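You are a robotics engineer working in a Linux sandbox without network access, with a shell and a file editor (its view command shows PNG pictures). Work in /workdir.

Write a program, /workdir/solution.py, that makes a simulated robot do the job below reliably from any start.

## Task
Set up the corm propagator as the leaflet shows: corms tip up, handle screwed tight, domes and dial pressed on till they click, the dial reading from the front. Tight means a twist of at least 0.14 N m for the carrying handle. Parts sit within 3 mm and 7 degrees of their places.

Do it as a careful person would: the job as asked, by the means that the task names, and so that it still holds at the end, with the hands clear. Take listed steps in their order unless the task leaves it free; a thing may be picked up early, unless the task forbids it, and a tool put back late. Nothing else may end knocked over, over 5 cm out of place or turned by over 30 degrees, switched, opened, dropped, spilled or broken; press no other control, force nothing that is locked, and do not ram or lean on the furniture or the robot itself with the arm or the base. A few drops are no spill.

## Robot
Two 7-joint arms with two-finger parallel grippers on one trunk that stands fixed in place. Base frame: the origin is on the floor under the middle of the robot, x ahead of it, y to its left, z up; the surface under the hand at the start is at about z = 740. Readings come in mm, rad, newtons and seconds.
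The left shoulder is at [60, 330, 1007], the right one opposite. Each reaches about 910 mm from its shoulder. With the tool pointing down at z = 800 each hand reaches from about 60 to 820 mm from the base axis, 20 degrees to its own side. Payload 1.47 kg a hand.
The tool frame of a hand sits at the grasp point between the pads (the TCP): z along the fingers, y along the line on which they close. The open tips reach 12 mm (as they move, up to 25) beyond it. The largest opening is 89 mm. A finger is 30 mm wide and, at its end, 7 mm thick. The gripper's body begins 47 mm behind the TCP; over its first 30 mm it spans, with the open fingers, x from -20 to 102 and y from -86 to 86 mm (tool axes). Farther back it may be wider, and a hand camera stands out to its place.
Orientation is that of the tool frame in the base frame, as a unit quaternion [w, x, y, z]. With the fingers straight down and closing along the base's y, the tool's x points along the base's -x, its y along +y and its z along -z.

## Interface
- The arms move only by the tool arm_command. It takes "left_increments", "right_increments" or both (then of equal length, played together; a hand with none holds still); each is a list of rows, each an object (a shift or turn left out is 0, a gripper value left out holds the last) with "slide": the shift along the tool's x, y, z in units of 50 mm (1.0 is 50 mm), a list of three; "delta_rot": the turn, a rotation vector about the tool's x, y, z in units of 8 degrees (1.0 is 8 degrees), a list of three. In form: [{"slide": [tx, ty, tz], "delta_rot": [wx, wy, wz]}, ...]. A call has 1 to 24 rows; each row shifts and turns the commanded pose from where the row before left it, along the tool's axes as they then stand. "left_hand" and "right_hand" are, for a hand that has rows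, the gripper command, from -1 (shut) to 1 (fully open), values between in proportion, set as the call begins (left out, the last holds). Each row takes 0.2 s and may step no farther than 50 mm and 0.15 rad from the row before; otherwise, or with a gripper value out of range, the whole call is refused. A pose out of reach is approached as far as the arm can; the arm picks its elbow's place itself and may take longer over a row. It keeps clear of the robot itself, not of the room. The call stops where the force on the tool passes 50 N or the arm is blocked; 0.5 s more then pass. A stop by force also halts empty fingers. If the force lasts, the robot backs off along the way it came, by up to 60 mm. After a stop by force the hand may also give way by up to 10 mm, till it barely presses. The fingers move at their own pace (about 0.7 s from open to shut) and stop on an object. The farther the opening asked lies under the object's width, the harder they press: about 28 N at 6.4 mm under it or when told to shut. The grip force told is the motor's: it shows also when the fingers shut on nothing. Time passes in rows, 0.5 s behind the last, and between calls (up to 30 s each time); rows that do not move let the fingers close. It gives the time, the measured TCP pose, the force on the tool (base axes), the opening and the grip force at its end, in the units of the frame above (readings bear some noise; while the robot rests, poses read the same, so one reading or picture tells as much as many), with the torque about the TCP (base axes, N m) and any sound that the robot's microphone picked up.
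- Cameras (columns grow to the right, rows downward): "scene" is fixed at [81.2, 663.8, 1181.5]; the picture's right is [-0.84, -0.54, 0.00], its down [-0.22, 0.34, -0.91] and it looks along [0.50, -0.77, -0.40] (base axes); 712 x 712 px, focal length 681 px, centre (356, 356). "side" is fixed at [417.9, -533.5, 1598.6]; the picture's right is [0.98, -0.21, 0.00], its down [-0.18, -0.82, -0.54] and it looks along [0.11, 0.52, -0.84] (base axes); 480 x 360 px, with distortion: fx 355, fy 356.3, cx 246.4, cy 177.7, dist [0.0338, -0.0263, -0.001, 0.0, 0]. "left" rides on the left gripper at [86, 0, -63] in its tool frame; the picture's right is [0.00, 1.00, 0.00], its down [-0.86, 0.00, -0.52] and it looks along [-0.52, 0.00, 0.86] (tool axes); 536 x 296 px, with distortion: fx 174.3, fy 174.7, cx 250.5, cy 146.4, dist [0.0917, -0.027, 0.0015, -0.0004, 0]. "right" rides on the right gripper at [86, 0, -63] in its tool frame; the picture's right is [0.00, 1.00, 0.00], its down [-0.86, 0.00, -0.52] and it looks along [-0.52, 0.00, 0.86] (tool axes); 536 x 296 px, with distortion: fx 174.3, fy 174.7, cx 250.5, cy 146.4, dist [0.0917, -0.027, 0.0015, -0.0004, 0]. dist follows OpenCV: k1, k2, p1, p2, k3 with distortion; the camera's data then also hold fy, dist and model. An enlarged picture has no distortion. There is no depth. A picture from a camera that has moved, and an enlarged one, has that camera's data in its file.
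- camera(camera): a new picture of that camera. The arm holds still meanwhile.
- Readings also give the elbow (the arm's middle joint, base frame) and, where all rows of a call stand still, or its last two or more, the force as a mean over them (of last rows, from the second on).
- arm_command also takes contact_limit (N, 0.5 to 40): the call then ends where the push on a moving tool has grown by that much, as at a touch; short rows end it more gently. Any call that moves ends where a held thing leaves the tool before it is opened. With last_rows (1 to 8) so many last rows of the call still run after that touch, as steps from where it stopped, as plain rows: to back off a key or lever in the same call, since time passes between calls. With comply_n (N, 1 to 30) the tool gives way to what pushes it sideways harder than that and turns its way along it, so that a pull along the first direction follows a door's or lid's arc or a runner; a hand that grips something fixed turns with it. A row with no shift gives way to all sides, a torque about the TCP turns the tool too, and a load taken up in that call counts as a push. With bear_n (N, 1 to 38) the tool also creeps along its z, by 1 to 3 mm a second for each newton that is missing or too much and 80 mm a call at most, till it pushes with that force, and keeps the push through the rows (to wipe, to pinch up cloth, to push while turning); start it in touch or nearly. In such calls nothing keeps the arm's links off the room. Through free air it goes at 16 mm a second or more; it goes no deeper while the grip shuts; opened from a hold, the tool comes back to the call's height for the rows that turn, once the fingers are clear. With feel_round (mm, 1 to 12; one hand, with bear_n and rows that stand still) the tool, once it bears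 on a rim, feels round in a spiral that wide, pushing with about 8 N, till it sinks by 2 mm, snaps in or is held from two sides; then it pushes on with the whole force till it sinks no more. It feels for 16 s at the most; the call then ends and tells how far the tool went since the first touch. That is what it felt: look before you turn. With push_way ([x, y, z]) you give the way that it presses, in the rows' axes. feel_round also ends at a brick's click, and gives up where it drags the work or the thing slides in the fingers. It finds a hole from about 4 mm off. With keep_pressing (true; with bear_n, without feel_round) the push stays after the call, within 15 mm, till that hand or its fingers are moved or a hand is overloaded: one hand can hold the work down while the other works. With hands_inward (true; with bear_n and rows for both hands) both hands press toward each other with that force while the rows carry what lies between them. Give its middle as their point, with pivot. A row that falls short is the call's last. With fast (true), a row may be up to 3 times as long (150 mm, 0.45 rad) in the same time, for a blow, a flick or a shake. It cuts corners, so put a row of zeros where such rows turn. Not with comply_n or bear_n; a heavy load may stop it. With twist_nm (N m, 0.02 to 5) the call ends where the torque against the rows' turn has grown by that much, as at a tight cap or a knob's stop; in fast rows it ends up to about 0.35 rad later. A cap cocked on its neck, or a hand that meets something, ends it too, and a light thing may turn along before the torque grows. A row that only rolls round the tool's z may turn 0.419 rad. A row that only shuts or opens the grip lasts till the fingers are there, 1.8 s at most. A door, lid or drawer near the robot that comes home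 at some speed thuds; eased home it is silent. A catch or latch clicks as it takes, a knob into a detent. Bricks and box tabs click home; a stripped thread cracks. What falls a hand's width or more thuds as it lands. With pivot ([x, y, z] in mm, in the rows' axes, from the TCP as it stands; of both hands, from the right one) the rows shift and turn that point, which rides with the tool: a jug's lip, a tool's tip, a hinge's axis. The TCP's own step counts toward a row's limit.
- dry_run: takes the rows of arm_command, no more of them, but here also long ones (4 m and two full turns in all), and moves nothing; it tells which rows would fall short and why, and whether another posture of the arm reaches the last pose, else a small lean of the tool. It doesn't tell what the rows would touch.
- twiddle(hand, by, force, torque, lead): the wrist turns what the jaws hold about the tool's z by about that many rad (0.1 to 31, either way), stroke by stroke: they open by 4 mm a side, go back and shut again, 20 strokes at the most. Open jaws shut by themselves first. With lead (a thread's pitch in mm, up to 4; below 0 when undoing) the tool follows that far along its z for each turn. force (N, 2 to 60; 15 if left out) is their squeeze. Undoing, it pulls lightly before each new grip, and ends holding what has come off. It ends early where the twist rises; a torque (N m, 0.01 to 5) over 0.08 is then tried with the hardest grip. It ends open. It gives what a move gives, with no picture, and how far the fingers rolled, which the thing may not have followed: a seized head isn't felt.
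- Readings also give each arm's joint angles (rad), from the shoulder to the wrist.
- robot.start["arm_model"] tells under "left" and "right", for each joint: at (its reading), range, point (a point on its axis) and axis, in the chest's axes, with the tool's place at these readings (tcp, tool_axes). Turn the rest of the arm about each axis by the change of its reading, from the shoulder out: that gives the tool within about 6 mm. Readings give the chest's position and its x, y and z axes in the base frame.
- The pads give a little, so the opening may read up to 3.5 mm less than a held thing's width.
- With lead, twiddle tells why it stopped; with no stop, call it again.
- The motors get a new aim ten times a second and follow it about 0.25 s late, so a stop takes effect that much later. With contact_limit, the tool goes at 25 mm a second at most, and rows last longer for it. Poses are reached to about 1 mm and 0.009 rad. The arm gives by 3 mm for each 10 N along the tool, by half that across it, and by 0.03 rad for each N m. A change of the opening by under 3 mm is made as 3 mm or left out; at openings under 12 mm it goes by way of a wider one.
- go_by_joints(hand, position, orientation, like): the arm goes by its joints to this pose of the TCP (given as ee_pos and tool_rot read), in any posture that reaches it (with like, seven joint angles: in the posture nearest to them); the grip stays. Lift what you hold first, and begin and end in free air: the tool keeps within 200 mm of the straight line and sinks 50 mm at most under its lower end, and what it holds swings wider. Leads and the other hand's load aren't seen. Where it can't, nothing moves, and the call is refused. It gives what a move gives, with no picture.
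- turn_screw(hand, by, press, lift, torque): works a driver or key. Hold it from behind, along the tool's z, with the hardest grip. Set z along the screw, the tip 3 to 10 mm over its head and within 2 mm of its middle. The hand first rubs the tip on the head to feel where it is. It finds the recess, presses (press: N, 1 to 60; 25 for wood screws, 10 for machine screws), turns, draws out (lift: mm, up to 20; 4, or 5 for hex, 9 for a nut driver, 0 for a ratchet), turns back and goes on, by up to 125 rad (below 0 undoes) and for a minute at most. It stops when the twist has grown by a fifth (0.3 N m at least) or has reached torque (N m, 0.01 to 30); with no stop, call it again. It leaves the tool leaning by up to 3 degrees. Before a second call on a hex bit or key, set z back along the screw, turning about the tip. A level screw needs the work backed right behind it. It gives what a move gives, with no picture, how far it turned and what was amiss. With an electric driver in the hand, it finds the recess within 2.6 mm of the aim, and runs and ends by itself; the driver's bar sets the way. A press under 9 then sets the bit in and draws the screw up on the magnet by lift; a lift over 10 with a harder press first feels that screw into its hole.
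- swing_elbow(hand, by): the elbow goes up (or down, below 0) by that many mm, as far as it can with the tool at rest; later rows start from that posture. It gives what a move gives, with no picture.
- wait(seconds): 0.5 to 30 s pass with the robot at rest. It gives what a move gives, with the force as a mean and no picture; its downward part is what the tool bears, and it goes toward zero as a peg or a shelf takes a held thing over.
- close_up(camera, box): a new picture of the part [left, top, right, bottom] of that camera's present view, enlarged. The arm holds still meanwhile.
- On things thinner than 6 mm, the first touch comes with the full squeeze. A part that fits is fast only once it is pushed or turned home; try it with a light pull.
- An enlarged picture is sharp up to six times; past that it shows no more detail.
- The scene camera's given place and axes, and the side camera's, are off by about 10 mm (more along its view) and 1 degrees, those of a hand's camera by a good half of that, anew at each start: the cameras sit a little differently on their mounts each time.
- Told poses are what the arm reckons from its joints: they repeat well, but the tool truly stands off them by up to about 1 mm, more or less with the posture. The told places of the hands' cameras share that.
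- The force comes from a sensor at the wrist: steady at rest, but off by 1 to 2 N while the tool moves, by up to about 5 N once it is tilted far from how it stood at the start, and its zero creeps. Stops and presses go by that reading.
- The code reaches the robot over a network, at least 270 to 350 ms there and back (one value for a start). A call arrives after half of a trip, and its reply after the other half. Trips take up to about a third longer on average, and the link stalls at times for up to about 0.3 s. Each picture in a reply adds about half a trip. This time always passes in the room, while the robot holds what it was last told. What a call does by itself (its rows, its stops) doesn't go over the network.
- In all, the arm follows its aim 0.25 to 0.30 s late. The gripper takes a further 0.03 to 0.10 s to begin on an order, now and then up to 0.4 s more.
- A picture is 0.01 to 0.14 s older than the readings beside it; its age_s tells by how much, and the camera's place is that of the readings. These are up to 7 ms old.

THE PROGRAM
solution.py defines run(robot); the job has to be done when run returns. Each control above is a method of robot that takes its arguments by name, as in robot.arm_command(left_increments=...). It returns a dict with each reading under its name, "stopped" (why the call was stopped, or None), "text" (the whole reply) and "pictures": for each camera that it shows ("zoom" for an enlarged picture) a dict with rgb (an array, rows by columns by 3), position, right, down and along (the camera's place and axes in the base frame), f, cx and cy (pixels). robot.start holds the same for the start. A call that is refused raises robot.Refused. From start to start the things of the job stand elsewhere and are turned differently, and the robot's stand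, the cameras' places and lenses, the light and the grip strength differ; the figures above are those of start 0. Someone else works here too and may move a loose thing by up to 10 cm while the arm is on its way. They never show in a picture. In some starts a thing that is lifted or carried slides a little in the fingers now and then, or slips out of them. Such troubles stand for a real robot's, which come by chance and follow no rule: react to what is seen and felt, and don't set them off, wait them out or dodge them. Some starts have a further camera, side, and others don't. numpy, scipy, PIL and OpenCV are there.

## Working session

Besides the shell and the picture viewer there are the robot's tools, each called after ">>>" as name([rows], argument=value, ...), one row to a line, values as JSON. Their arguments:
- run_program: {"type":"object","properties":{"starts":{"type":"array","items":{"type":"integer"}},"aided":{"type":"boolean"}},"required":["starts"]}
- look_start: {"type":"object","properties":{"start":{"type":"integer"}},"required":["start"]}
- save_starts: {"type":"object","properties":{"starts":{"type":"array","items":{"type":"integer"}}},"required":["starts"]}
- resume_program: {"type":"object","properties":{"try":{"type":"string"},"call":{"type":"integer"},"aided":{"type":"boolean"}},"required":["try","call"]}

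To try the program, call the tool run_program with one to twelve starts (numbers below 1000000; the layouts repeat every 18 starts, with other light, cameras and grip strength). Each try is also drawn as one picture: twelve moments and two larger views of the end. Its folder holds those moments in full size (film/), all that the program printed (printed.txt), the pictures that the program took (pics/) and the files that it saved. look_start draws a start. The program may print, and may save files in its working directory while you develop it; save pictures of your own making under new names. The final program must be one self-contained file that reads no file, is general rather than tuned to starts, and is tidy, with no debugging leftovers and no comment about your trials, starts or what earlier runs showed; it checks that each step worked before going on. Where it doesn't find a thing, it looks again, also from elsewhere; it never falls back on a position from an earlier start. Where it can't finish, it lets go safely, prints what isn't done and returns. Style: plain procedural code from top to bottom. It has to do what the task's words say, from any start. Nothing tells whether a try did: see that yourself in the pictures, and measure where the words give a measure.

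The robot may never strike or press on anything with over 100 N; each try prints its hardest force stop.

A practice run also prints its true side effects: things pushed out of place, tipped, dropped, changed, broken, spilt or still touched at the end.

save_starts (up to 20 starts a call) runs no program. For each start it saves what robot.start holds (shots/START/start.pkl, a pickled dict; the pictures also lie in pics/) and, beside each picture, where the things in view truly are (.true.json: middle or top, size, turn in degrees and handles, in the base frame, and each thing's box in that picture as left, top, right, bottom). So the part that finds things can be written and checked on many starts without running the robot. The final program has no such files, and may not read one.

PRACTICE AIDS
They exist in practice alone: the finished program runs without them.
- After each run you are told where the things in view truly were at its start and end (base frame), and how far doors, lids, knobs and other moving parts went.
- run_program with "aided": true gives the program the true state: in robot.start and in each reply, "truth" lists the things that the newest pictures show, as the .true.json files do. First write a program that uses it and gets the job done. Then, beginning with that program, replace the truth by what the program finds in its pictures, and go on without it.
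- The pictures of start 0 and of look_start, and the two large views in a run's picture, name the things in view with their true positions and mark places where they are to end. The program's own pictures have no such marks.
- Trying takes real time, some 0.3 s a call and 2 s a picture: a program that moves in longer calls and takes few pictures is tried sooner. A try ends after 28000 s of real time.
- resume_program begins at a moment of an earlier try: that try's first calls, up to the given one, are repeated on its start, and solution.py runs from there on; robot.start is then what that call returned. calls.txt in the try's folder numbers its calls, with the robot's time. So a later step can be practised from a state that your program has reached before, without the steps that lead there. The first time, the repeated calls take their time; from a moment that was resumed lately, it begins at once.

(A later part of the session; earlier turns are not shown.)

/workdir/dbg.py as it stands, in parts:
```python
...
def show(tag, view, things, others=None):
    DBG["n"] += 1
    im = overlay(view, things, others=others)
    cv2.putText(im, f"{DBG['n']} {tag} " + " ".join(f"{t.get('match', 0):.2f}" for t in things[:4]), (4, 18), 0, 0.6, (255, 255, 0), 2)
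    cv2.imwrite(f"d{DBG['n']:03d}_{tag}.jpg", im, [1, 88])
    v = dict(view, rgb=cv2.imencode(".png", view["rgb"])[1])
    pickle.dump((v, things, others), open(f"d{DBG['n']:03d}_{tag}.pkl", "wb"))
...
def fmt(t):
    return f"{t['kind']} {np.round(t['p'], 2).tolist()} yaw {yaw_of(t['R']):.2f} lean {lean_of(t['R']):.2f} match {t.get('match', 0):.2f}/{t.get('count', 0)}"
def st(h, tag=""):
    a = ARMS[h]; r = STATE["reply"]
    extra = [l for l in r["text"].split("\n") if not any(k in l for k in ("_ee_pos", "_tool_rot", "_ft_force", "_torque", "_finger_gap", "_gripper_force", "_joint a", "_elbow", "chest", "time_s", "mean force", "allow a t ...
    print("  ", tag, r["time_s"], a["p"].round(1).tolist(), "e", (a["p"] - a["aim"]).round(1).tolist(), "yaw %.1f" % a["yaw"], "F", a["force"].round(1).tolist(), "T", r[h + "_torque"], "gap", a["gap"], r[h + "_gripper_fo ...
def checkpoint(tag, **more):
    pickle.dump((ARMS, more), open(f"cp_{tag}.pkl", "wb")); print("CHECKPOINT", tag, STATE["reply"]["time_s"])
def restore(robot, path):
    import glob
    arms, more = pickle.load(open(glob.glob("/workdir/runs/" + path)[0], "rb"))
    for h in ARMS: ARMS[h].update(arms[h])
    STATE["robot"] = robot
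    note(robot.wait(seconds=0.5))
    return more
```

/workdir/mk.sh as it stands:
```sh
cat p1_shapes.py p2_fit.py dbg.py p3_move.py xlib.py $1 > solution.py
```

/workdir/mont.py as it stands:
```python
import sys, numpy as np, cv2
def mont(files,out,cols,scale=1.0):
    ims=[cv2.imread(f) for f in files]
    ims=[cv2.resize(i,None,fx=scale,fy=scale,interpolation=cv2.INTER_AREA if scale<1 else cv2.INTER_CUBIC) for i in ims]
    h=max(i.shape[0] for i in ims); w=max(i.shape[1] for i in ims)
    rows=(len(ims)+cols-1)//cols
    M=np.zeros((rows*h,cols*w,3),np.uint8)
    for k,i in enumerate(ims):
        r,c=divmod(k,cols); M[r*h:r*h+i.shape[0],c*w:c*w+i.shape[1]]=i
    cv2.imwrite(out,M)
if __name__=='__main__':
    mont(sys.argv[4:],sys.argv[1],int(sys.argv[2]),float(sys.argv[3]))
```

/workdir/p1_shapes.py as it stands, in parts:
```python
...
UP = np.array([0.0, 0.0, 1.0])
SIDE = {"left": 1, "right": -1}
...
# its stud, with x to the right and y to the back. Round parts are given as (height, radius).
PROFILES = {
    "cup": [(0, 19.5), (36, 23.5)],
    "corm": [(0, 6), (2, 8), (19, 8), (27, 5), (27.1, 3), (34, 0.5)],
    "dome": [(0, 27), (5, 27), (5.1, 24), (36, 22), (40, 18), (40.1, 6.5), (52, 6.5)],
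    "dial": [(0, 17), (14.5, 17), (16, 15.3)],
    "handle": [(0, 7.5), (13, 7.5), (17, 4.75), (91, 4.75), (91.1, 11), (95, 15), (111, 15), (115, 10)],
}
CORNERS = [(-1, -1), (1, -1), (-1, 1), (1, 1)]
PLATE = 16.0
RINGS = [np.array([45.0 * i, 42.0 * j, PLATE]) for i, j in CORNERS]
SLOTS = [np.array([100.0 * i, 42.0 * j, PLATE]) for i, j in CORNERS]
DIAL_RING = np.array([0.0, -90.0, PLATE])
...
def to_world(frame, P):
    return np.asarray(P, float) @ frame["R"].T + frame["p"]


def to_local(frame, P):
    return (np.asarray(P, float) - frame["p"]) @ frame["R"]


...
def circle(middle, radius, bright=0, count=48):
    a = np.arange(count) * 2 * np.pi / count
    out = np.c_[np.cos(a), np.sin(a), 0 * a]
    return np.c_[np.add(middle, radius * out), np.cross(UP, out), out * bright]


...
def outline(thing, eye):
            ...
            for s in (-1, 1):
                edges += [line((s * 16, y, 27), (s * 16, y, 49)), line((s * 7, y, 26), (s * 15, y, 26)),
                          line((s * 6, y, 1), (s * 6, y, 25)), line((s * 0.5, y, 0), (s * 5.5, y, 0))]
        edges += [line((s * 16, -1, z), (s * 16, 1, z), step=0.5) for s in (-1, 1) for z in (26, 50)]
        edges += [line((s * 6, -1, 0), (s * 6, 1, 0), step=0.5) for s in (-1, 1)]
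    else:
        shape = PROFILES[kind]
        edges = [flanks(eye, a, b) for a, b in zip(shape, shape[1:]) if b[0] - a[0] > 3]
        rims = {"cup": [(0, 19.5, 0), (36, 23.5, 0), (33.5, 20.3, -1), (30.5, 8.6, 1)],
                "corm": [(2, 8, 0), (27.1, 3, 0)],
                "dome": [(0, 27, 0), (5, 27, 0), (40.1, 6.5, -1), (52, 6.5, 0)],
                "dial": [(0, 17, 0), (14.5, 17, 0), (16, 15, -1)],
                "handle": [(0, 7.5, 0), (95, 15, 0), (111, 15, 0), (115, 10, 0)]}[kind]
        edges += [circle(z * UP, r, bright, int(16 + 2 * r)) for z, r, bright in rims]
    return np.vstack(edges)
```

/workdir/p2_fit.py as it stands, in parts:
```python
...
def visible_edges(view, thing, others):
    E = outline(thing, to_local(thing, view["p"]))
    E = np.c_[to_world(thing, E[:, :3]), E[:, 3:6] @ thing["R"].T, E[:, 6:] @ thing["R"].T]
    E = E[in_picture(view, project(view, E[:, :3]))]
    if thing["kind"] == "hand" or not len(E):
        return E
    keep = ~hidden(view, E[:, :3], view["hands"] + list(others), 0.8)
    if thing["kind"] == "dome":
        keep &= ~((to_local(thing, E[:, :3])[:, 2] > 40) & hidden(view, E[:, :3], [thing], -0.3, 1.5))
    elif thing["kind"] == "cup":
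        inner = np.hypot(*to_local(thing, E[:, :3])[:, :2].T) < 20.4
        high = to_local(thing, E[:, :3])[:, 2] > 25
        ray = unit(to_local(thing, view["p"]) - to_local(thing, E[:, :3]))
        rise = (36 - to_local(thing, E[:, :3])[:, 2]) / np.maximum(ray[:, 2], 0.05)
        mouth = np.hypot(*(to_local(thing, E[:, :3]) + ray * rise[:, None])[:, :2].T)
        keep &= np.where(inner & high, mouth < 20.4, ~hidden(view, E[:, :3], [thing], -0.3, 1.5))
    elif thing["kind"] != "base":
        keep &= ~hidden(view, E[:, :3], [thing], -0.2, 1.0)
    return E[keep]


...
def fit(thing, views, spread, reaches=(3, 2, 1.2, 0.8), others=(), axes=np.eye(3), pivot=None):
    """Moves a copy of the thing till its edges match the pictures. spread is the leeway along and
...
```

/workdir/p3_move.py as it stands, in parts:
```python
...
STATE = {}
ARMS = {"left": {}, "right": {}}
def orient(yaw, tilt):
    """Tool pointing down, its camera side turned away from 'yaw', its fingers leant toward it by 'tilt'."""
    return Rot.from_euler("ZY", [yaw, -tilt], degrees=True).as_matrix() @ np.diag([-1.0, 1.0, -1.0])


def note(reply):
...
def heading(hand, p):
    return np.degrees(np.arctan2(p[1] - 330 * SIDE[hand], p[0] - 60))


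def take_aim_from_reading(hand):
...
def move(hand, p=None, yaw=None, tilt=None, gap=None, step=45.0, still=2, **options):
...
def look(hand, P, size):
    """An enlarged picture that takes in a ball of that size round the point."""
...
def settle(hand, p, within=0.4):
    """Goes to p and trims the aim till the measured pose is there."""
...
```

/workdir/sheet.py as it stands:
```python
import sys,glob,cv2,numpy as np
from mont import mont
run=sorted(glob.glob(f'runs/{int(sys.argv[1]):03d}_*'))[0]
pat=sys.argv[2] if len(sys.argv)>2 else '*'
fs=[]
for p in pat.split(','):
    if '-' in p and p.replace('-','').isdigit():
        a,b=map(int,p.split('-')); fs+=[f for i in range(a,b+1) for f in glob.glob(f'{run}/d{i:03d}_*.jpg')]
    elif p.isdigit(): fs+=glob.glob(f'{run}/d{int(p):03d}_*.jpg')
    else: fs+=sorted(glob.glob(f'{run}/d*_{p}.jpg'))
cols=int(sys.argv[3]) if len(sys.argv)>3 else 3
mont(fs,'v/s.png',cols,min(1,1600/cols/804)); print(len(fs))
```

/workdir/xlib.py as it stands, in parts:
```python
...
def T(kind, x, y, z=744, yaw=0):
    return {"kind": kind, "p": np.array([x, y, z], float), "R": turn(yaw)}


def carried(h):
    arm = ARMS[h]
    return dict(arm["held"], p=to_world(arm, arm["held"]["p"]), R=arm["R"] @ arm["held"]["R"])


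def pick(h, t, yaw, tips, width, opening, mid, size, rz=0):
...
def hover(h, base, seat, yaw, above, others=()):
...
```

View /workdir/v/s.png

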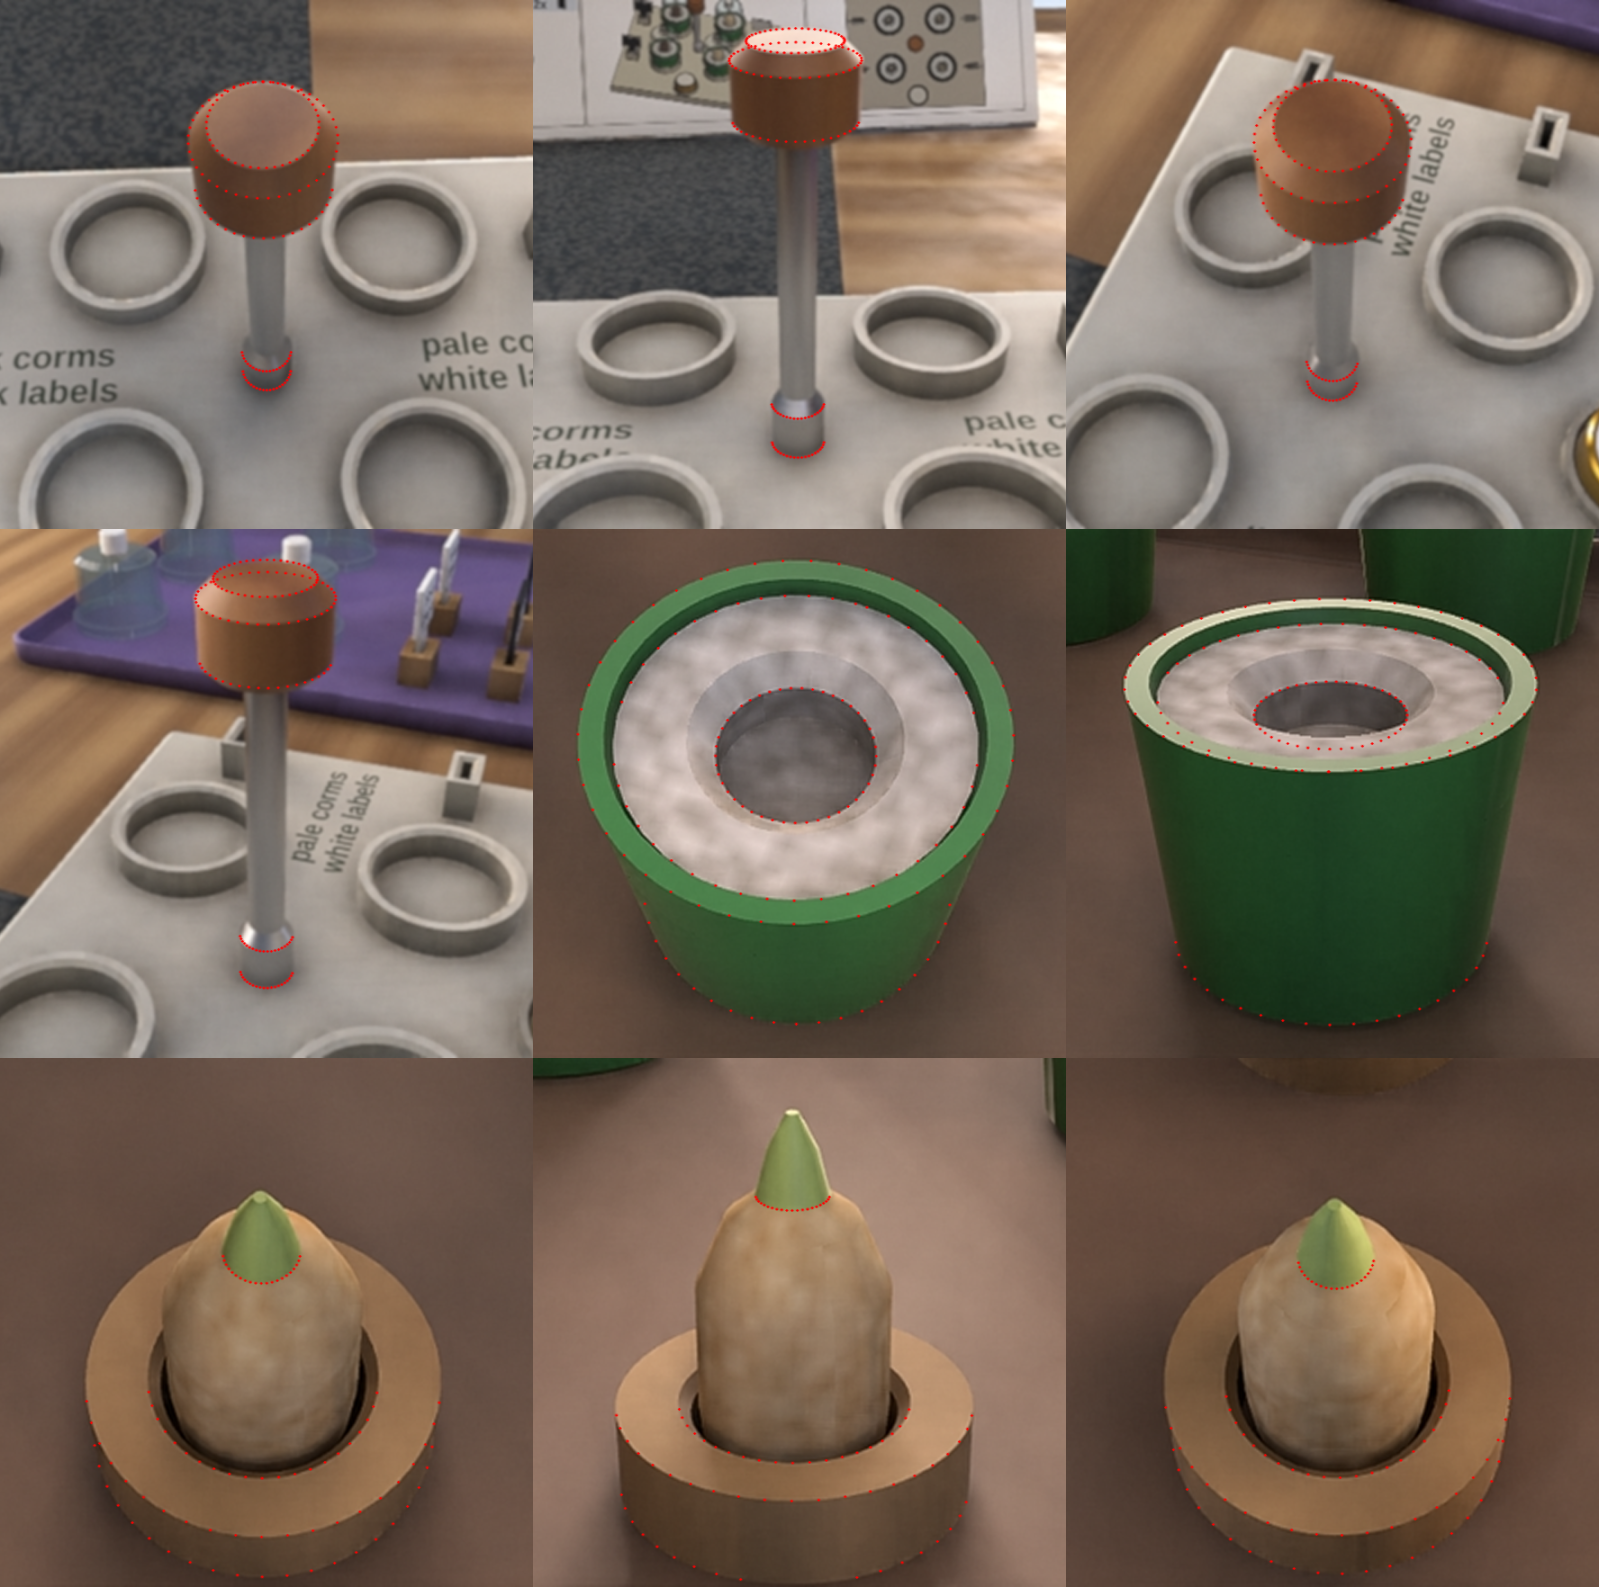

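View /workdir/v/s2.png

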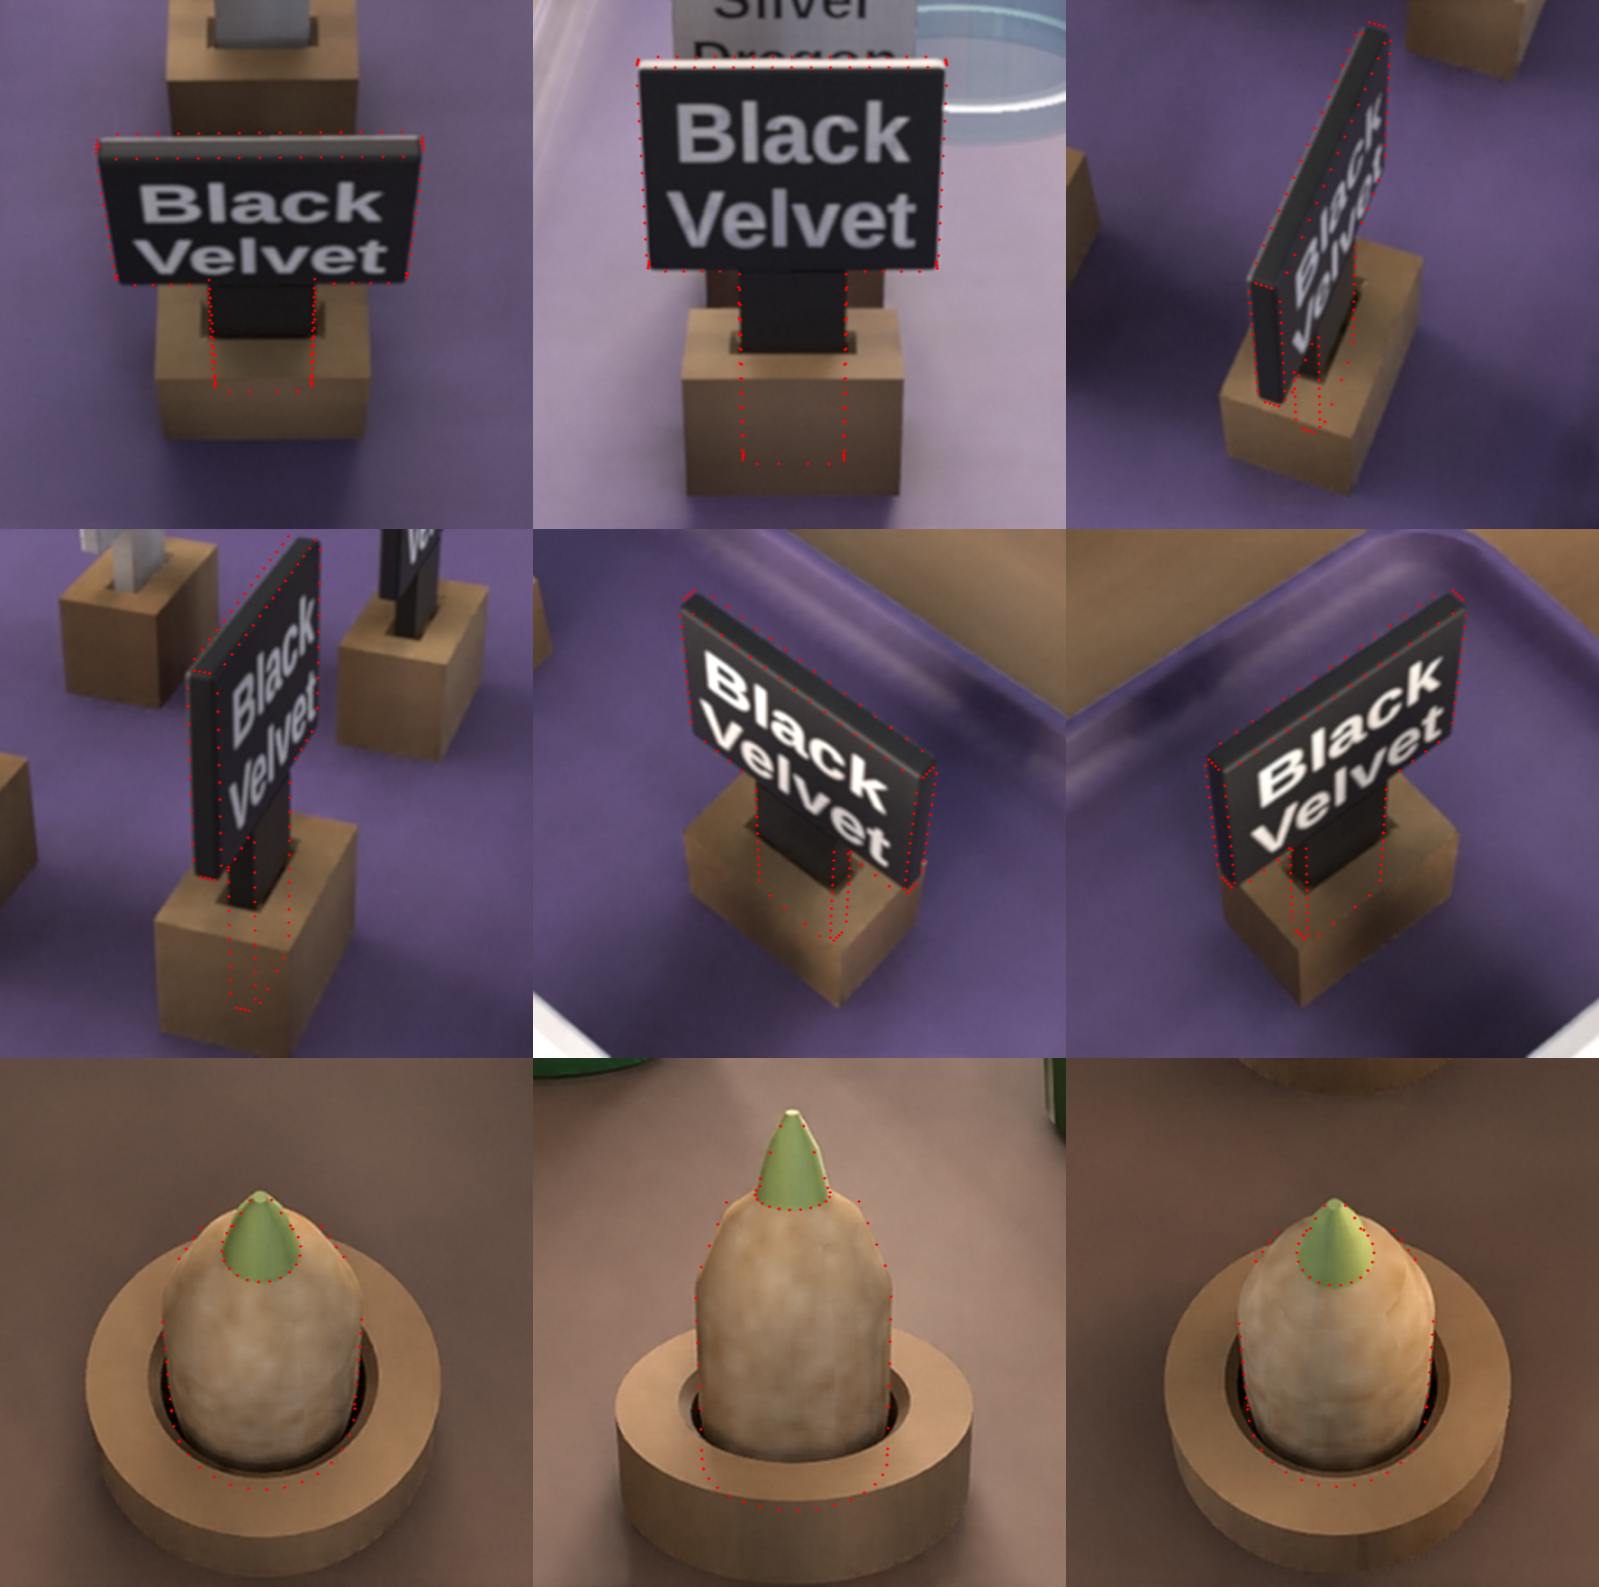

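```bash
cd /workdir && tail -1 runs/017_start0/calls.txt; python3 - <<'EOF'
s=open('p1_shapes.py').read()
a=s.index('PROFILES = {'); b=s.index('CORNERS =')
s=s[:a]+'''PROFILES = {
    "cup": [(0, 19.5), (36, 23.5)],
    "corm": [(0, 6), (2, 8), (19, 8), (25, 5.8), (27, 3), (34, 0.6)],
    "dome": [(0, 26.8), (5.4, 26.8), (5.5, 23.5), (36.3, 22), (39.8, 19), (40, 7), (50.5, 7), (52, 5.8)],
    "dial": [(0, 17), (16, 17), (17.3, 15.5)],
    "handle": [(0, 7.5), (13.5, 7.5), (18, 4.75), (93, 4.75), (96, 15), (110.5, 15), (114.7, 11)],
}
'''+s[b:]
a=s.index('        rims = {'); b=s.index('        edges += [circle(z * UP')
s=s[:a]+'''        rims = {"cup": [(0.8, 19.6, 0), (36, 23.45, 0), (34, 19.9, -1), (31, 8.9, 1)],
                "corm": [(2, 8, 0), (27, 3, 0)],
                "dome": [(5.4, 26.8, 0), (36.3, 22, 0), (40.3, 7, -1), (50.5, 7, -1)],
                "dial": [(0, 17, 0), (16, 16.9, 0), (17.3, 14.8, -1)],
                "handle": [(0, 7.5, 0), (96, 14.9, 0), (110.5, 14.9, 0), (114.7, 11, 0)]}[kind]
'''+s[b:]
open('p1_shapes.py','w').write(s)
s=open('p2_fit.py').read()
s=s.replace("inner = np.hypot(*to_local(thing, E[:, :3])[:, :2].T) < 20.4","inner = np.hypot(*to_local(thing, E[:, :3])[:, :2].T) < 20.4").replace("mouth < 20.4","mouth < 21.4")
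open('p2_fit.py','w').write(s)
EOF
cat > x8.py <<'EOF'
def reset(h, p, yaw):
    q = Rot.from_matrix(orient(yaw, 0)).as_quat()
    like = [-np.radians(heading(h, p)), 0.1, 0, 1.9, 0, 1.3, np.radians(SIDE[h] * -180 + yaw - heading(h, p)) * (1 if h == "left" else -1)]
    like[6] = np.radians(abs(yaw - heading(h, p)) - 180)
    r = note(STATE["robot"].go_by_joints(hand=h, position=list(map(float, p)), orientation=[q[3], q[0], q[1], q[2]], like=like))
    ARMS[h]["yaw"] = yaw; take_aim_from_reading(h); st(h, "reset"); print(like, ARMS[h]["joints"])


def run(robot):
    b = restore(robot, "017*/cp_both.pkl")["b"]
    handle = T("handle", *b["p"][:2], 756)
    reset("right", [450, -330, 960], -30)
    h = "left"; arm = ARMS[h]
    reset("left", [450, 330, 960], 30)
    dial = T("dial", *to_world(b, DIAL_RING))
    pick(h, T("cup", 578, 227), 30, 22, 47, 64, 20, 70)
    b = hover(h, b, RINGS[0], -3, 14, [handle, dial])
    move(h, arm["aim"] - [0, 0, 18], contact_limit=3, step=1); st(h, "down"); print(to_local(b, carried(h)["p"]))
    move(h, gap=58); st(h)
    move(h, arm["aim"] + [0, 0, 40]); st(h)
    cup = T("cup", *to_world(b, RINGS[0]))
    pick(h, T("corm", 486, 194), 10, 13, 16, 30, 17, 45)
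    b = hover(h, b, RINGS[0], -3, 37, [handle, cup, dial])
    move(h, arm["aim"] - [0, 0, 18], contact_limit=3, step=1); st(h, "down"); print(to_local(b, carried(h)["p"]))
    move(h, gap=24); st(h)
    move(h, arm["aim"] + [0, 0, 80]); st(h)
    move(h, [430, 330, 950], 20)
    h = "right"; arm = ARMS[h]
    pick(h, T("dome", 577, -265), -20, 42, 14, 30, 28, 80)
    b = hover(h, b, RINGS[0], -20, 65, [handle, cup, dial])
    settle(h, arm["p"] + to_world(b, RINGS[0]) + [0, 0, 39] - carried(h)["p"])
    v = look(h, carried(h)["p"] + [0, 0, 10], 80); show("over", v, [cup, carried(h)])
    checkpoint("dome", b=b)
    for i in range(22):
        move(h, arm["aim"] - [0, 0, 1], still=2); st(h, f"z {to_local(b, carried(h)['p']).round(1)}")
        if arm["force"][2] > 25 or "heard" in STATE["reply"]["text"]: break
    v = look(h, carried(h)["p"] + [0, 0, 10], 80); show("pressed", v, [cup, carried(h)])
    move(h, arm["aim"] + [0, 0, arm["force"][2] * 0.3]); st(h)
    move(h, gap=26); st(h)
    move(h, arm["aim"] + [0, 0, 40]); st(h)
    v = look(h, to_world(b, RINGS[0]) + [0, 0, 50], 100)
    t = fit(T("dome", *(to_world(b, RINGS[0]) + [0, 0, 32])), [v], (2, 2, 2, 0, 0, 0)); show("done", v, [t]); print(to_local(b, t["p"]), fmt(t))
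    pick(h, T("label", 503, -235, 744, -90), -90, 34, 3, 16, 30, 60, 3)
    b = hover(h, b, SLOTS[1], 90 - 360 + 2, 19, [handle, cup, dial])
    checkpoint("label", b=b)
    move(h, arm["aim"] - [0, 0, 24], contact_limit=3, step=1); st(h, "down"); print(to_local(b, carried(h)["p"]))
    v = look(h, to_world(b, SLOTS[1]) + [0, 0, 25], 60); show("down", v, [b, carried(h)])
    move(h, gap=14); st(h)
    move(h, arm["aim"] + [0, 0, 40]); st(h)
    v = look(h, to_world(b, SLOTS[1]) + [0, 0, 25], 60)
    t = fit(dict(kind="label", p=to_world(b, SLOTS[1]), R=b["R"]), [v], (2, 2, 2, 2, 2, 2), others=[b]); show("done", v, [t]); print(to_local(b, t["p"]), fmt(t))
EOF
sh mk.sh x8.py
```

```text
189 441.3 s arm_command
```

>>> resume_program(try="017_start0", call=189)

```text
start 0: the program ran to its end; ended at 627 s after 117 calls; force stops 0; side effects: none; picture: runs/018_start0/film.png
truly, at the start (base frame, mm): propagator base middle [578.0, -25.0, 756.0], turned 28.0 degrees; green cup middle [578.0, 317.0, 762.0], turned -90.0 degrees; dark corm middle [487.0, 350.0, 761.0], turned -90.0 degrees; black corm label middle [460.0, -235.0, 769.0], turned -90.0 degrees; green cup middle [578.0, 227.0, 762.0], turned -90.0 degrees; pale corm middle [486.0, 298.0, 761.0], turned -90.0 degrees; white corm label middle [503.0, -235.0, 769.0], turned -90.0 degrees; green cup middle [661.0, 316.0, 762.0], turned -90.0 degrees; dark corm middle [486.0, 194.0, 761.0], turned -90.0 degrees; black corm label middle [460.0, -300.0, 769.0], turned -90.0 degrees; green cup middle [684.0, 238.0, 762.0], turned -108.0 degrees; pale corm middle [486.0, 246.0, 761.0], turned -90.0 degrees; white corm label middle [503.0, -300.0, 769.0], turned -90.0 degrees; clear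 dome middle [577.0, -265.0, 770.0], turned -90.0 degrees; clear dome middle [577.0, -355.0, 770.0], turned -90.0 degrees; clear dome middle [675.0, -248.0, 770.0], turned -169.0 degrees
truly, at the end (base frame, mm): propagator base middle [489.0, 17.0, 756.0], turned -86.0 degrees; green cup middle [578.0, 317.0, 762.0], turned -90.0 degrees; dark corm middle [487.0, 350.0, 761.0], turned -90.0 degrees; black corm label middle [460.0, -235.0, 769.0], turned -90.0 degrees; green cup middle [458.0, 60.0, 774.0], turned -119.0 degrees; pale corm middle [486.0, 298.0, 761.0], turned -90.0 degrees; white corm label middle [463.0, -116.0, 765.0], turned 92.0 degrees; green cup middle [661.0, 316.0, 762.0], turned -90.0 degrees; dark corm middle [456.0, 68.0, 797.0], turned -120.0 degrees; black corm label middle [460.0, -300.0, 769.0], turned -90.0 degrees; green cup middle [684.0, 238.0, 762.0], turned -108.0 degrees; pale corm middle [486.0, 246.0, 761.0], turned -90.0 degrees; white corm label middle [503.0, -300.0, 769.0], turned -90.0 degrees; clear dome middle [457.0, 8.0, 786.0], turned -122.0 degrees; clear dome middle [590.0, -390.0, 770.0], turned -91.0 degrees; clear dome middle [675.0, -248.0, 770.0], turned -169.0 degrees
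.4 [460.3, 30.1, 857.9] e [0.9, -0.7, 6.5] yaw -20.0 F [-3.0, -10.7, 25.5] T [-0.29, 0.12, 0.1] gap 13.6 27.5 j3,7 -0.119 -2.093  []
    573.6 [459.7, 30.5, 858.0] e [0.3, -0.3, -1.1] yaw -20.0 F [0.3, -6.2, 14.3] T [-0.25, -0.06, -0.02] gap 13.6 27.9 j3,7 -0.117 -2.086  []
    576.1 [459.7, 29.5, 858.3] e [0.3, -1.3, -0.8] yaw -20.0 F [0.1, 0.2, 0.1] T [-0.04, 0.01, -0.01] gap 25.6 0.0 j3,7 -0.115 -2.086  []
    577.6 [455.2, 33.2, 890.8] e [-4.2, 2.4, -8.3] yaw -20.0 F [-0.3, 0.6, 0.4] T [-0.1, -0.06, -0.01] gap 25.6 0.1 j3,7 -0.108 -2.068  []
[-44.50155259 -42.30035947  47.70417903] dome [458.17, 31.09, 786.86] yaw 0.00 lean 0.00 match 0.40/220
    584.7 [497.7, -233.3, 835.3] e [-5.3, 1.7, -8.7] yaw -90.0 F [0.0, 0.5, 0.3] T [-0.07, -0.02, 0.0] gap 15.7 0.0 j3,7 -0.335 -1.412  []
label [504.33, -234.65, 743.97] yaw -90.58 lean 0.00 match 0.90/123
    591.4 [505.0, -234.6, 802.7] e [0.7, 0.0, 0.2] yaw -90.0 F [-0.1, 0.4, 0.2] T [-0.06, -0.03, 0.0] gap 15.7 0.0 j3,7 -0.377 -1.477  []
label [503.36, -234.94, 743.98] yaw -90.20 lean 0.00 match 0.74/129 [-0.76 -1.72 58.72]
   shut 593.9 [504.4, -234.6, 802.3] e [0.1, 0.0, -0.2] yaw -90.0 F [-0.9, 0.6, 0.3] T [-0.07, 0.04, 0.0] gap 2.9 25.1 j3,7 -0.377 -1.477  []
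label [504.43, -235.31, 743.97] yaw -90.28 lean 0.00 match 0.57/50 [-1.12  0.11 58.33]
   lift 598.7 [504.4, -234.9, 930.1] e [0.1, -0.3, 0.1] yaw -90.0 F [-0.1, 0.5, 0.1] T [-0.07, -0.03, 0.0] gap 2.9 24.7 j3,7 -0.386 -1.363  []
label [504.45, -234.73, 871.59] yaw -90.27 lean 1.51 match 0.97/50 [-2.400e-01 -3.000e-02  5.851e+01]
    607.9 [464.2, -113.6, 844.2] e [0.6, 0.8, -0.4] yaw -268.0 F [0.0, 0.7, 0.1] T [-0.1, -0.01, -0.01] gap 2.9 25.3 j3,7 -0.15 2.009  []
base [501.82, -11.66, 739.77] yaw -87.94 lean 0.06 match 0.19/231
   over 614.6 [463.9, -114.4, 832.9] e [0.5, -0.2, -0.3] yaw -268.0 F [0.1, 0.7, 0.2] T [-0.1, 0.0, -0.01] gap 2.9 25.1 j3,7 -0.239 1.986  []
CHECKPOINT label 614.6
   down 622.2 [463.8, -114.5, 808.8] e [0.4, -0.3, -0.4] yaw -268.0 F [-0.1, 0.7, 0.3] T [-0.1, -0.02, 0.0] gap 2.9 25.0 j3,7 -0.23 1.97  []
[100.28826299 -41.63901369  10.62881988]
    624.5 [463.8, -114.5, 808.8] e [0.4, -0.3, -0.4] yaw -268.0 F [0.2, 0.7, 0.2] T [-0.11, 0.01, -0.01] gap 14.1 0.0 j3,7 -0.23 1.97  []
    626.0 [464.0, -114.4, 848.9] e [0.6, -0.2, -0.3] yaw -268.0 F [0.3, 0.3, 0.0] T [-0.04, 0.04, -0.01] gap 14.1 0.1 j3,7 -0.239 1.997  []
[100.80286984 -41.28586711  14.89737664] label [464.19, -113.88, 754.74] yaw -88.09 lean 0.47 match 0.65/97
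```

```bash
cd /workdir && sed -e 's/stopped in row \([0-9]*\).*changed by as much.*/CONTACT/' runs/018_start0/printed.txt | cut -c1-200 | head -75; ls runs/018_start0/*.jpg | wc -l;  python3 sheet.py 18 5-6,11-30 4
```

```text
   reset 446.8 [450.0, -330.1, 960.0] e [0.0, 0.0, 0.0] yaw -30.0 F [0.0, 0.4, 0.5] T [-0.07, -0.02, -0.01] gap 88.8 0.1 j3,7 -0.407 -2.515  []
[np.float64(-0.0), 0.1, 0, 1.9, 0, 1.3, np.float64(-2.6179938779914944)] [0.438, -0.279, -0.407, 2.327, -0.124, 1.077, -2.515]
   reset 448.6 [449.6, 330.0, 959.8] e [0.0, 0.0, 0.0] yaw 29.8 F [-0.2, 0.5, 0.5] T [-0.08, -0.01, -0.01] gap 88.8 0.2 j3,7 -0.41 -2.515  []
[np.float64(-0.0), 0.1, 0, 1.9, 0, 1.3, np.float64(-2.6179938779914944)] [0.442, -0.284, -0.41, 2.332, -0.129, 1.072, -2.515]
    454.0 [578.2, 227.3, 843.9] e [0.2, 0.3, -0.1] yaw 30.0 F [0.0, -0.1, 0.7] T [0.02, 0.02, 0.0] gap 64.0 0.1 j3,7 -0.304 -2.517  []
cup [578.38, 226.88, 743.89] yaw 0.00 lean 0.00 match 1.00/209
    456.5 [578.3, 226.9, 788.6] e [-0.1, 0.0, -0.3] yaw 30.0 F [-0.3, 0.2, 0.8] T [-0.03, -0.02, 0.0] gap 64.0 0.1 j3,7 -0.3 -2.56  []
cup [578.38, 226.93, 743.78] yaw 0.00 lean 0.00 match 0.99/200 [-0.    0.   44.82]
   shut 459.2 [578.5, 226.9, 788.9] e [0.1, 0.0, -0.0] yaw 30.0 F [-0.1, 0.2, 0.8] T [-0.04, 0.0, 0.0] gap 46.1 27.6 j3,7 -0.3 -2.56  []
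cup [578.6, 227.0, 743.86] yaw 0.00 lean 0.00 match 0.98/188 [-0.05  0.06 45.04]
   lift 464.0 [578.8, 227.6, 930.3] e [0.4, 0.7, 0.3] yaw 30.0 F [-0.2, -0.6, 0.6] T [0.07, -0.01, 0.0] gap 46.1 27.1 j3,7 -0.319 -2.48  []
cup [578.91, 227.66, 885.26] yaw 0.00 lean 0.10 match 0.98/188 [-3.000e-02  2.000e-02  4.504e+01]
    469.1 [459.7, 32.2, 827.3] e [0.9, -0.1, 0.9] yaw -3.0 F [-0.1, -0.2, 0.4] T [0.01, 0.02, 0.01] gap 46.1 27.7 j3,7 -0.122 -2.59  []
base [501.72, -11.71, 739.69] yaw -88.17 lean 0.04 match 0.86/357
   over 472.9 [458.1, 32.0, 814.5] e [-0.2, 0.0, -0.2] yaw -3.0 F [0.0, -0.3, 0.4] T [0.04, 0.02, 0.0] gap 46.1 27.8 j3,7 -0.117 -2.588  []
   down 477.8 [459.0, 31.9, 800.8] e [0.0, 0.0, 0.0] yaw -2.7 F [-0.2, -0.1, 1.1] T [0.03, -0.01, -0.02] gap 46.1 27.9 j3,7 -0.11 -2.592 CONTACT
[-44.90629496 -41.34320287  16.11091606]
    479.3 [458.9, 31.9, 800.8] e [-0.1, 0.0, 0.0] yaw -2.7 F [0.0, -0.2, 0.6] T [0.02, 0.01, -0.02] gap 57.6 0.1 j3,7 -0.11 -2.592  []
    480.9 [458.3, 31.8, 841.2] e [-0.7, -0.1, 0.4] yaw -2.7 F [-0.1, 0.1, 0.7] T [-0.03, 0.0, 0.0] gap 57.6 0.1 j3,7 -0.106 -2.578  []
    486.4 [485.0, 194.6, 843.8] e [-1.0, 0.6, -0.2] yaw 10.0 F [0.2, 0.0, 0.8] T [-0.01, 0.04, -0.01] gap 29.6 0.0 j3,7 -0.225 -2.684  []
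corm [486.08, 194.27, 744.0] yaw 0.00 lean 0.00 match 0.87/62
    493.3 [485.6, 194.3, 781.6] e [-0.5, 0.0, -0.4] yaw 10.0 F [0.2, 0.0, 0.5] T [-0.01, 0.04, -0.01] gap 29.6 0.2 j3,7 -0.258 -2.749  []
corm [486.18, 194.2, 743.98] yaw 0.00 lean 0.00 match 0.76/61 [-0.49 -0.11 37.62]
   shut 495.9 [485.6, 194.3, 781.6] e [-0.5, 0.0, -0.4] yaw 10.0 F [0.2, 0.0, 0.4] T [-0.02, 0.04, -0.01] gap 15.7 27.8 j3,7 -0.258 -2.749  []
corm [486.34, 194.42, 743.98] yaw 0.00 lean 0.00 match 0.68/42 [-0.68  0.07 37.62]
   lift 500.7 [485.2, 194.2, 929.5] e [-0.9, -0.1, -0.5] yaw 10.0 F [-0.3, 0.2, 0.5] T [-0.04, -0.03, 0.0] gap 15.7 28.6 j3,7 -0.262 -2.648  []
corm [487.93, 194.6, 891.49] yaw -0.01 lean 2.85 match 1.00/42 [-2.690e+00 -1.000e-02  3.802e+01]
    505.2 [457.5, 32.2, 841.8] e [-0.2, 0.3, -0.5] yaw -3.0 F [-0.1, 0.1, 0.3] T [-0.03, 0.0, -0.01] gap 15.7 28.1 j3,7 -0.115 -2.581  []
base [501.83, -11.21, 739.48] yaw -88.09 lean 0.04 match 0.89/376
   over 510.4 [457.7, 31.7, 829.7] e [-0.0, -0.6, -0.4] yaw -3.0 F [0.0, -0.1, 0.6] T [0.01, 0.01, 0.0] gap 15.7 28.0 j3,7 -0.11 -2.583  []
   down 514.8 [458.2, 31.5, 818.3] e [0.0, 0.0, 0.0] yaw -3.0 F [0.2, 0.2, 0.9] T [-0.05, 0.04, -0.01] gap 15.7 27.8 j3,7 -0.105 -2.585 CONTACT
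[-44.23137896 -41.59253066  41.17249888]
    516.2 [456.8, 31.6, 818.1] e [-1.4, 0.1, -0.2] yaw -3.0 F [-0.2, 0.1, 0.5] T [-0.03, -0.01, -0.01] gap 24.3 0.0 j3,7 -0.105 -2.583  []
    518.0 [457.3, 32.6, 898.2] e [-0.9, 1.1, -0.1] yaw -3.0 F [-0.2, 0.2, 0.7] T [-0.04, -0.01, 0.0] gap 24.3 0.0 j3,7 -0.096 -2.569  []
    526.0 [576.9, -265.1, 844.1] e [-0.1, -0.1, 0.1] yaw -20.0 F [0.1, 0.6, 0.5] T [-0.09, 0.0, 0.0] gap 29.6 0.1 j3,7 -0.335 -2.777  []
dome [578.91, -264.27, 744.54] yaw 0.00 lean 0.00 match 0.87/220
    531.3 [579.0, -264.5, 811.4] e [0.1, -0.2, -0.1] yaw -20.0 F [0.1, 0.5, 0.5] T [-0.08, 0.01, -0.01] gap 29.6 0.0 j3,7 -0.349 -2.812  []
dome [578.54, -264.14, 744.9] yaw 0.00 lean 0.00 match 0.71/179 [ 0.16  0.25 66.5 ]
   shut 533.5 [579.8, -264.2, 811.4] e [0.9, 0.1, -0.1] yaw -20.0 F [-0.1, 0.0, 1.0] T [-0.05, -0.03, -0.01] gap 14.1 28.2 j3,7 -0.349 -2.81  []
dome [578.68, -263.39, 745.14] yaw 0.00 lean 0.00 match 0.83/162 [ 0.94  0.45 66.26]
   lift 538.4 [579.5, -264.3, 929.9] e [0.6, -0.0, -0.1] yaw -20.0 F [0.0, 0.4, 0.2] T [-0.07, 0.0, -0.01] gap 14.1 27.3 j3,7 -0.363 -2.737  []
dome [578.29, -263.18, 864.25] yaw 0.11 lean 0.79 match 0.81/156 [ 1.13  0.71 65.66]
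    543.5 [460.4, 31.6, 898.6] e [1.1, 0.2, -0.2] yaw -20.0 F [0.2, 0.6, 0.0] T [-0.08, 0.01, -0.01] gap 14.4 27.9 j3,7 -0.133 -2.094  []
base [502.0, -11.89, 739.15] yaw -87.94 lean 0.05 match 0.21/294
   over 548.8 [459.1, 30.9, 887.1] e [-0.3, 0.1, 0.7] yaw -20.0 F [-0.1, 0.4, 0.4] T [-0.07, -0.03, -0.01] gap 14.1 28.2 j3,7 -0.129 -2.094  []
CHECKPOINT dome 557.1
   z [-44.3 -42.1  53.1] 559.3 [458.8, 30.1, 858.5] e [-0.6, -0.7, -0.9] yaw -20.0 F [0.0, -6.6, 13.2] T [-0.27, -0.08, -0.01] gap 13.6 28.0 j3,7 -0.12 -2.086  []
   z [-44.5 -42.   53.3] 560.8 [458.9, 30.3, 858.7] e [-0.5, -0.5, 0.3] yaw -20.0 F [-0.8, -7.7, 16.2] T [-0.33, 0.01, 0.02] gap 13.6 27.6 j3,7 -0.12 -2.086  []
   z [-44.6 -41.8  53.3] 562.3 [459.1, 30.4, 858.7] e [-0.3, -0.4, 1.3] yaw -20.0 F [-1.4, -8.3, 18.1] T [-0.32, 0.03, 0.04] gap 13.6 27.9 j3,7 -0.12 -2.087  []
   z [-44.8 -41.5  53.3] 563.8 [459.4, 30.6, 858.7] e [-0.0, -0.2, 2.3] yaw -20.0 F [-1.9, -9.0, 19.8] T [-0.32, 0.09, 0.06] gap 13.6 27.7 j3,7 -0.12 -2.089  []
   z [-44.8 -41.5  53.3] 565.3 [459.4, 30.6, 858.7] e [-0.0, -0.2, 3.3] yaw -20.0 F [-1.7, -8.9, 19.3] T [-0.32, 0.08, 0.05] gap 13.6 27.5 j3,7 -0.12 -2.089  []
   z [-44.5 -41.1  53. ] 566.9 [459.8, 30.3, 858.4] e [0.4, -0.5, 4.0] yaw -20.0 F [-2.2, -9.8, 22.5] T [-0.3, 0.08, 0.06] gap 13.6 28.0 j3,7 -0.119 -2.089  []
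   z [-44.5 -41.1  53. ] 568.4 [459.8, 30.3, 858.4] e [0.4, -0.5, 5.0] yaw -20.0 F [-2.3, -9.9, 22.3] T [-0.29, 0.05, 0.07] gap 13.6 27.8 j3,7 -0.119 -2.089  []
   z [-44.3 -40.7  52.7] 569.9 [460.1, 30.0, 858.1] e [0.7, -0.8, 5.7] yaw -20.0 F [-2.3, -10.2, 23.6] T [-0.31, 0.07, 0.07] gap 13.6 27.7 j3,7 -0.119 -2.089  []
   z [-44.5 -40.4  52.5] 571.4 [460.3, 30.1, 857.9] e [0.9, -0.7, 6.5] yaw -20.0 F [-3.0, -10.7, 25.5] T [-0.29, 0.12, 0.1] gap 13.6 27.5 j3,7 -0.119 -2.093  []
    573.6 [459.7, 30.5, 858.0] e [0.3, -0.3, -1.1] yaw -20.0 F [0.3, -6.2, 14.3] T [-0.25, -0.06, -0.02] gap 13.6 27.9 j3,7 -0.117 -2.086  []
    576.1 [459.7, 29.5, 858.3] e [0.3, -1.3, -0.8] yaw -20.0 F [0.1, 0.2, 0.1] T [-0.04, 0.01, -0.01] gap 25.6 0.0 j3,7 -0.115 -2.086  []
    577.6 [455.2, 33.2, 890.8] e [-4.2, 2.4, -8.3] yaw -20.0 F [-0.3, 0.6, 0.4] T [-0.1, -0.06, -0.01] gap 25.6 0.1 j3,7 -0.108 -2.068  []
[-44.50155259 -42.30035947  47.70417903] dome [458.17, 31.09, 786.86] yaw 0.00 lean 0.00 match 0.40/220
    584.7 [497.7, -233.3, 835.3] e [-5.3, 1.7, -8.7] yaw -90.0 F [0.0, 0.5, 0.3] T [-0.07, -0.02, 0.0] gap 15.7 0.0 j3,7 -0.335 -1.412  []
label [504.33, -234.65, 743.97] yaw -90.58 lean 0.00 match 0.90/123
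    591.4 [505.0, -234.6, 802.7] e [0.7, 0.0, 0.2] yaw -90.0 F [-0.1, 0.4, 0.2] T [-0.06, -0.03, 0.0] gap 15.7 0.0 j3,7 -0.377 -1.477  []
label [503.36, -234.94, 743.98] yaw -90.20 lean 0.00 match 0.74/129 [-0.76 -1.72 58.72]
   shut 593.9 [504.4, -234.6, 802.3] e [0.1, 0.0, -0.2] yaw -90.0 F [-0.9, 0.6, 0.3] T [-0.07, 0.04, 0.0] gap 2.9 25.1 j3,7 -0.377 -1.477  []
label [504.43, -235.31, 743.97] yaw -90.28 lean 0.00 match 0.57/50 [-1.12  0.11 58.33]
   lift 598.7 [504.4, -234.9, 930.1] e [0.1, -0.3, 0.1] yaw -90.0 F [-0.1, 0.5, 0.1] T [-0.07, -0.03, 0.0] gap 2.9 24.7 j3,7 -0.386 -1.363  []
label [504.45, -234.73, 871.59] yaw -90.27 lean 1.51 match 0.97/50 [-2.400e-01 -3.000e-02  5.851e+01]
    607.9 [464.2, -113.6, 844.2] e [0.6, 0.8, -0.4] yaw -268.0 F [0.0, 0.7, 0.1] T [-0.1, -0.01, -0.01] gap 2.9 25.3 j3,7 -0.15 2.009  []
base [501.82, -11.66, 739.77] yaw -87.94 lean 0.06 match 0.19/231
   over 614.6 [463.9, -114.4, 832.9] e [0.5, -0.2, -0.3] yaw -268.0 F [0.1, 0.7, 0.2] T [-0.1, 0.0, -0.01] gap 2.9 25.1 j3,7 -0.239 1.986  []
CHECKPOINT label 614.6
   down 622.2 [463.8, -114.5, 808.8] e [0.4, -0.3, -0.4] yaw -268.0 F [-0.1, 0.7, 0.3] T [-0.1, -0.02, 0.0] gap 2.9 25.0 j3,7 -0.23 1.97  []
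[100.28826299 -41.63901369  10.62881988]
    624.5 [463.8, -114.5, 808.8] e [0.4, -0.3, -0.4] yaw -268.0 F [0.2, 0.7, 0.2] T [-0.11, 0.01, -0.01] gap 14.1 0.0 j3,7 -0.23 1.97  []
    626.0 [464.0, -114.4, 848.9] e [0.6, -0.2, -0.3] yaw -268.0 F [0.3, 0.3, 0.0] T [-0.04, 0.04, -0.01] gap 14.1 0.1 j3,7 -0.239 1.997  []
29
21
```

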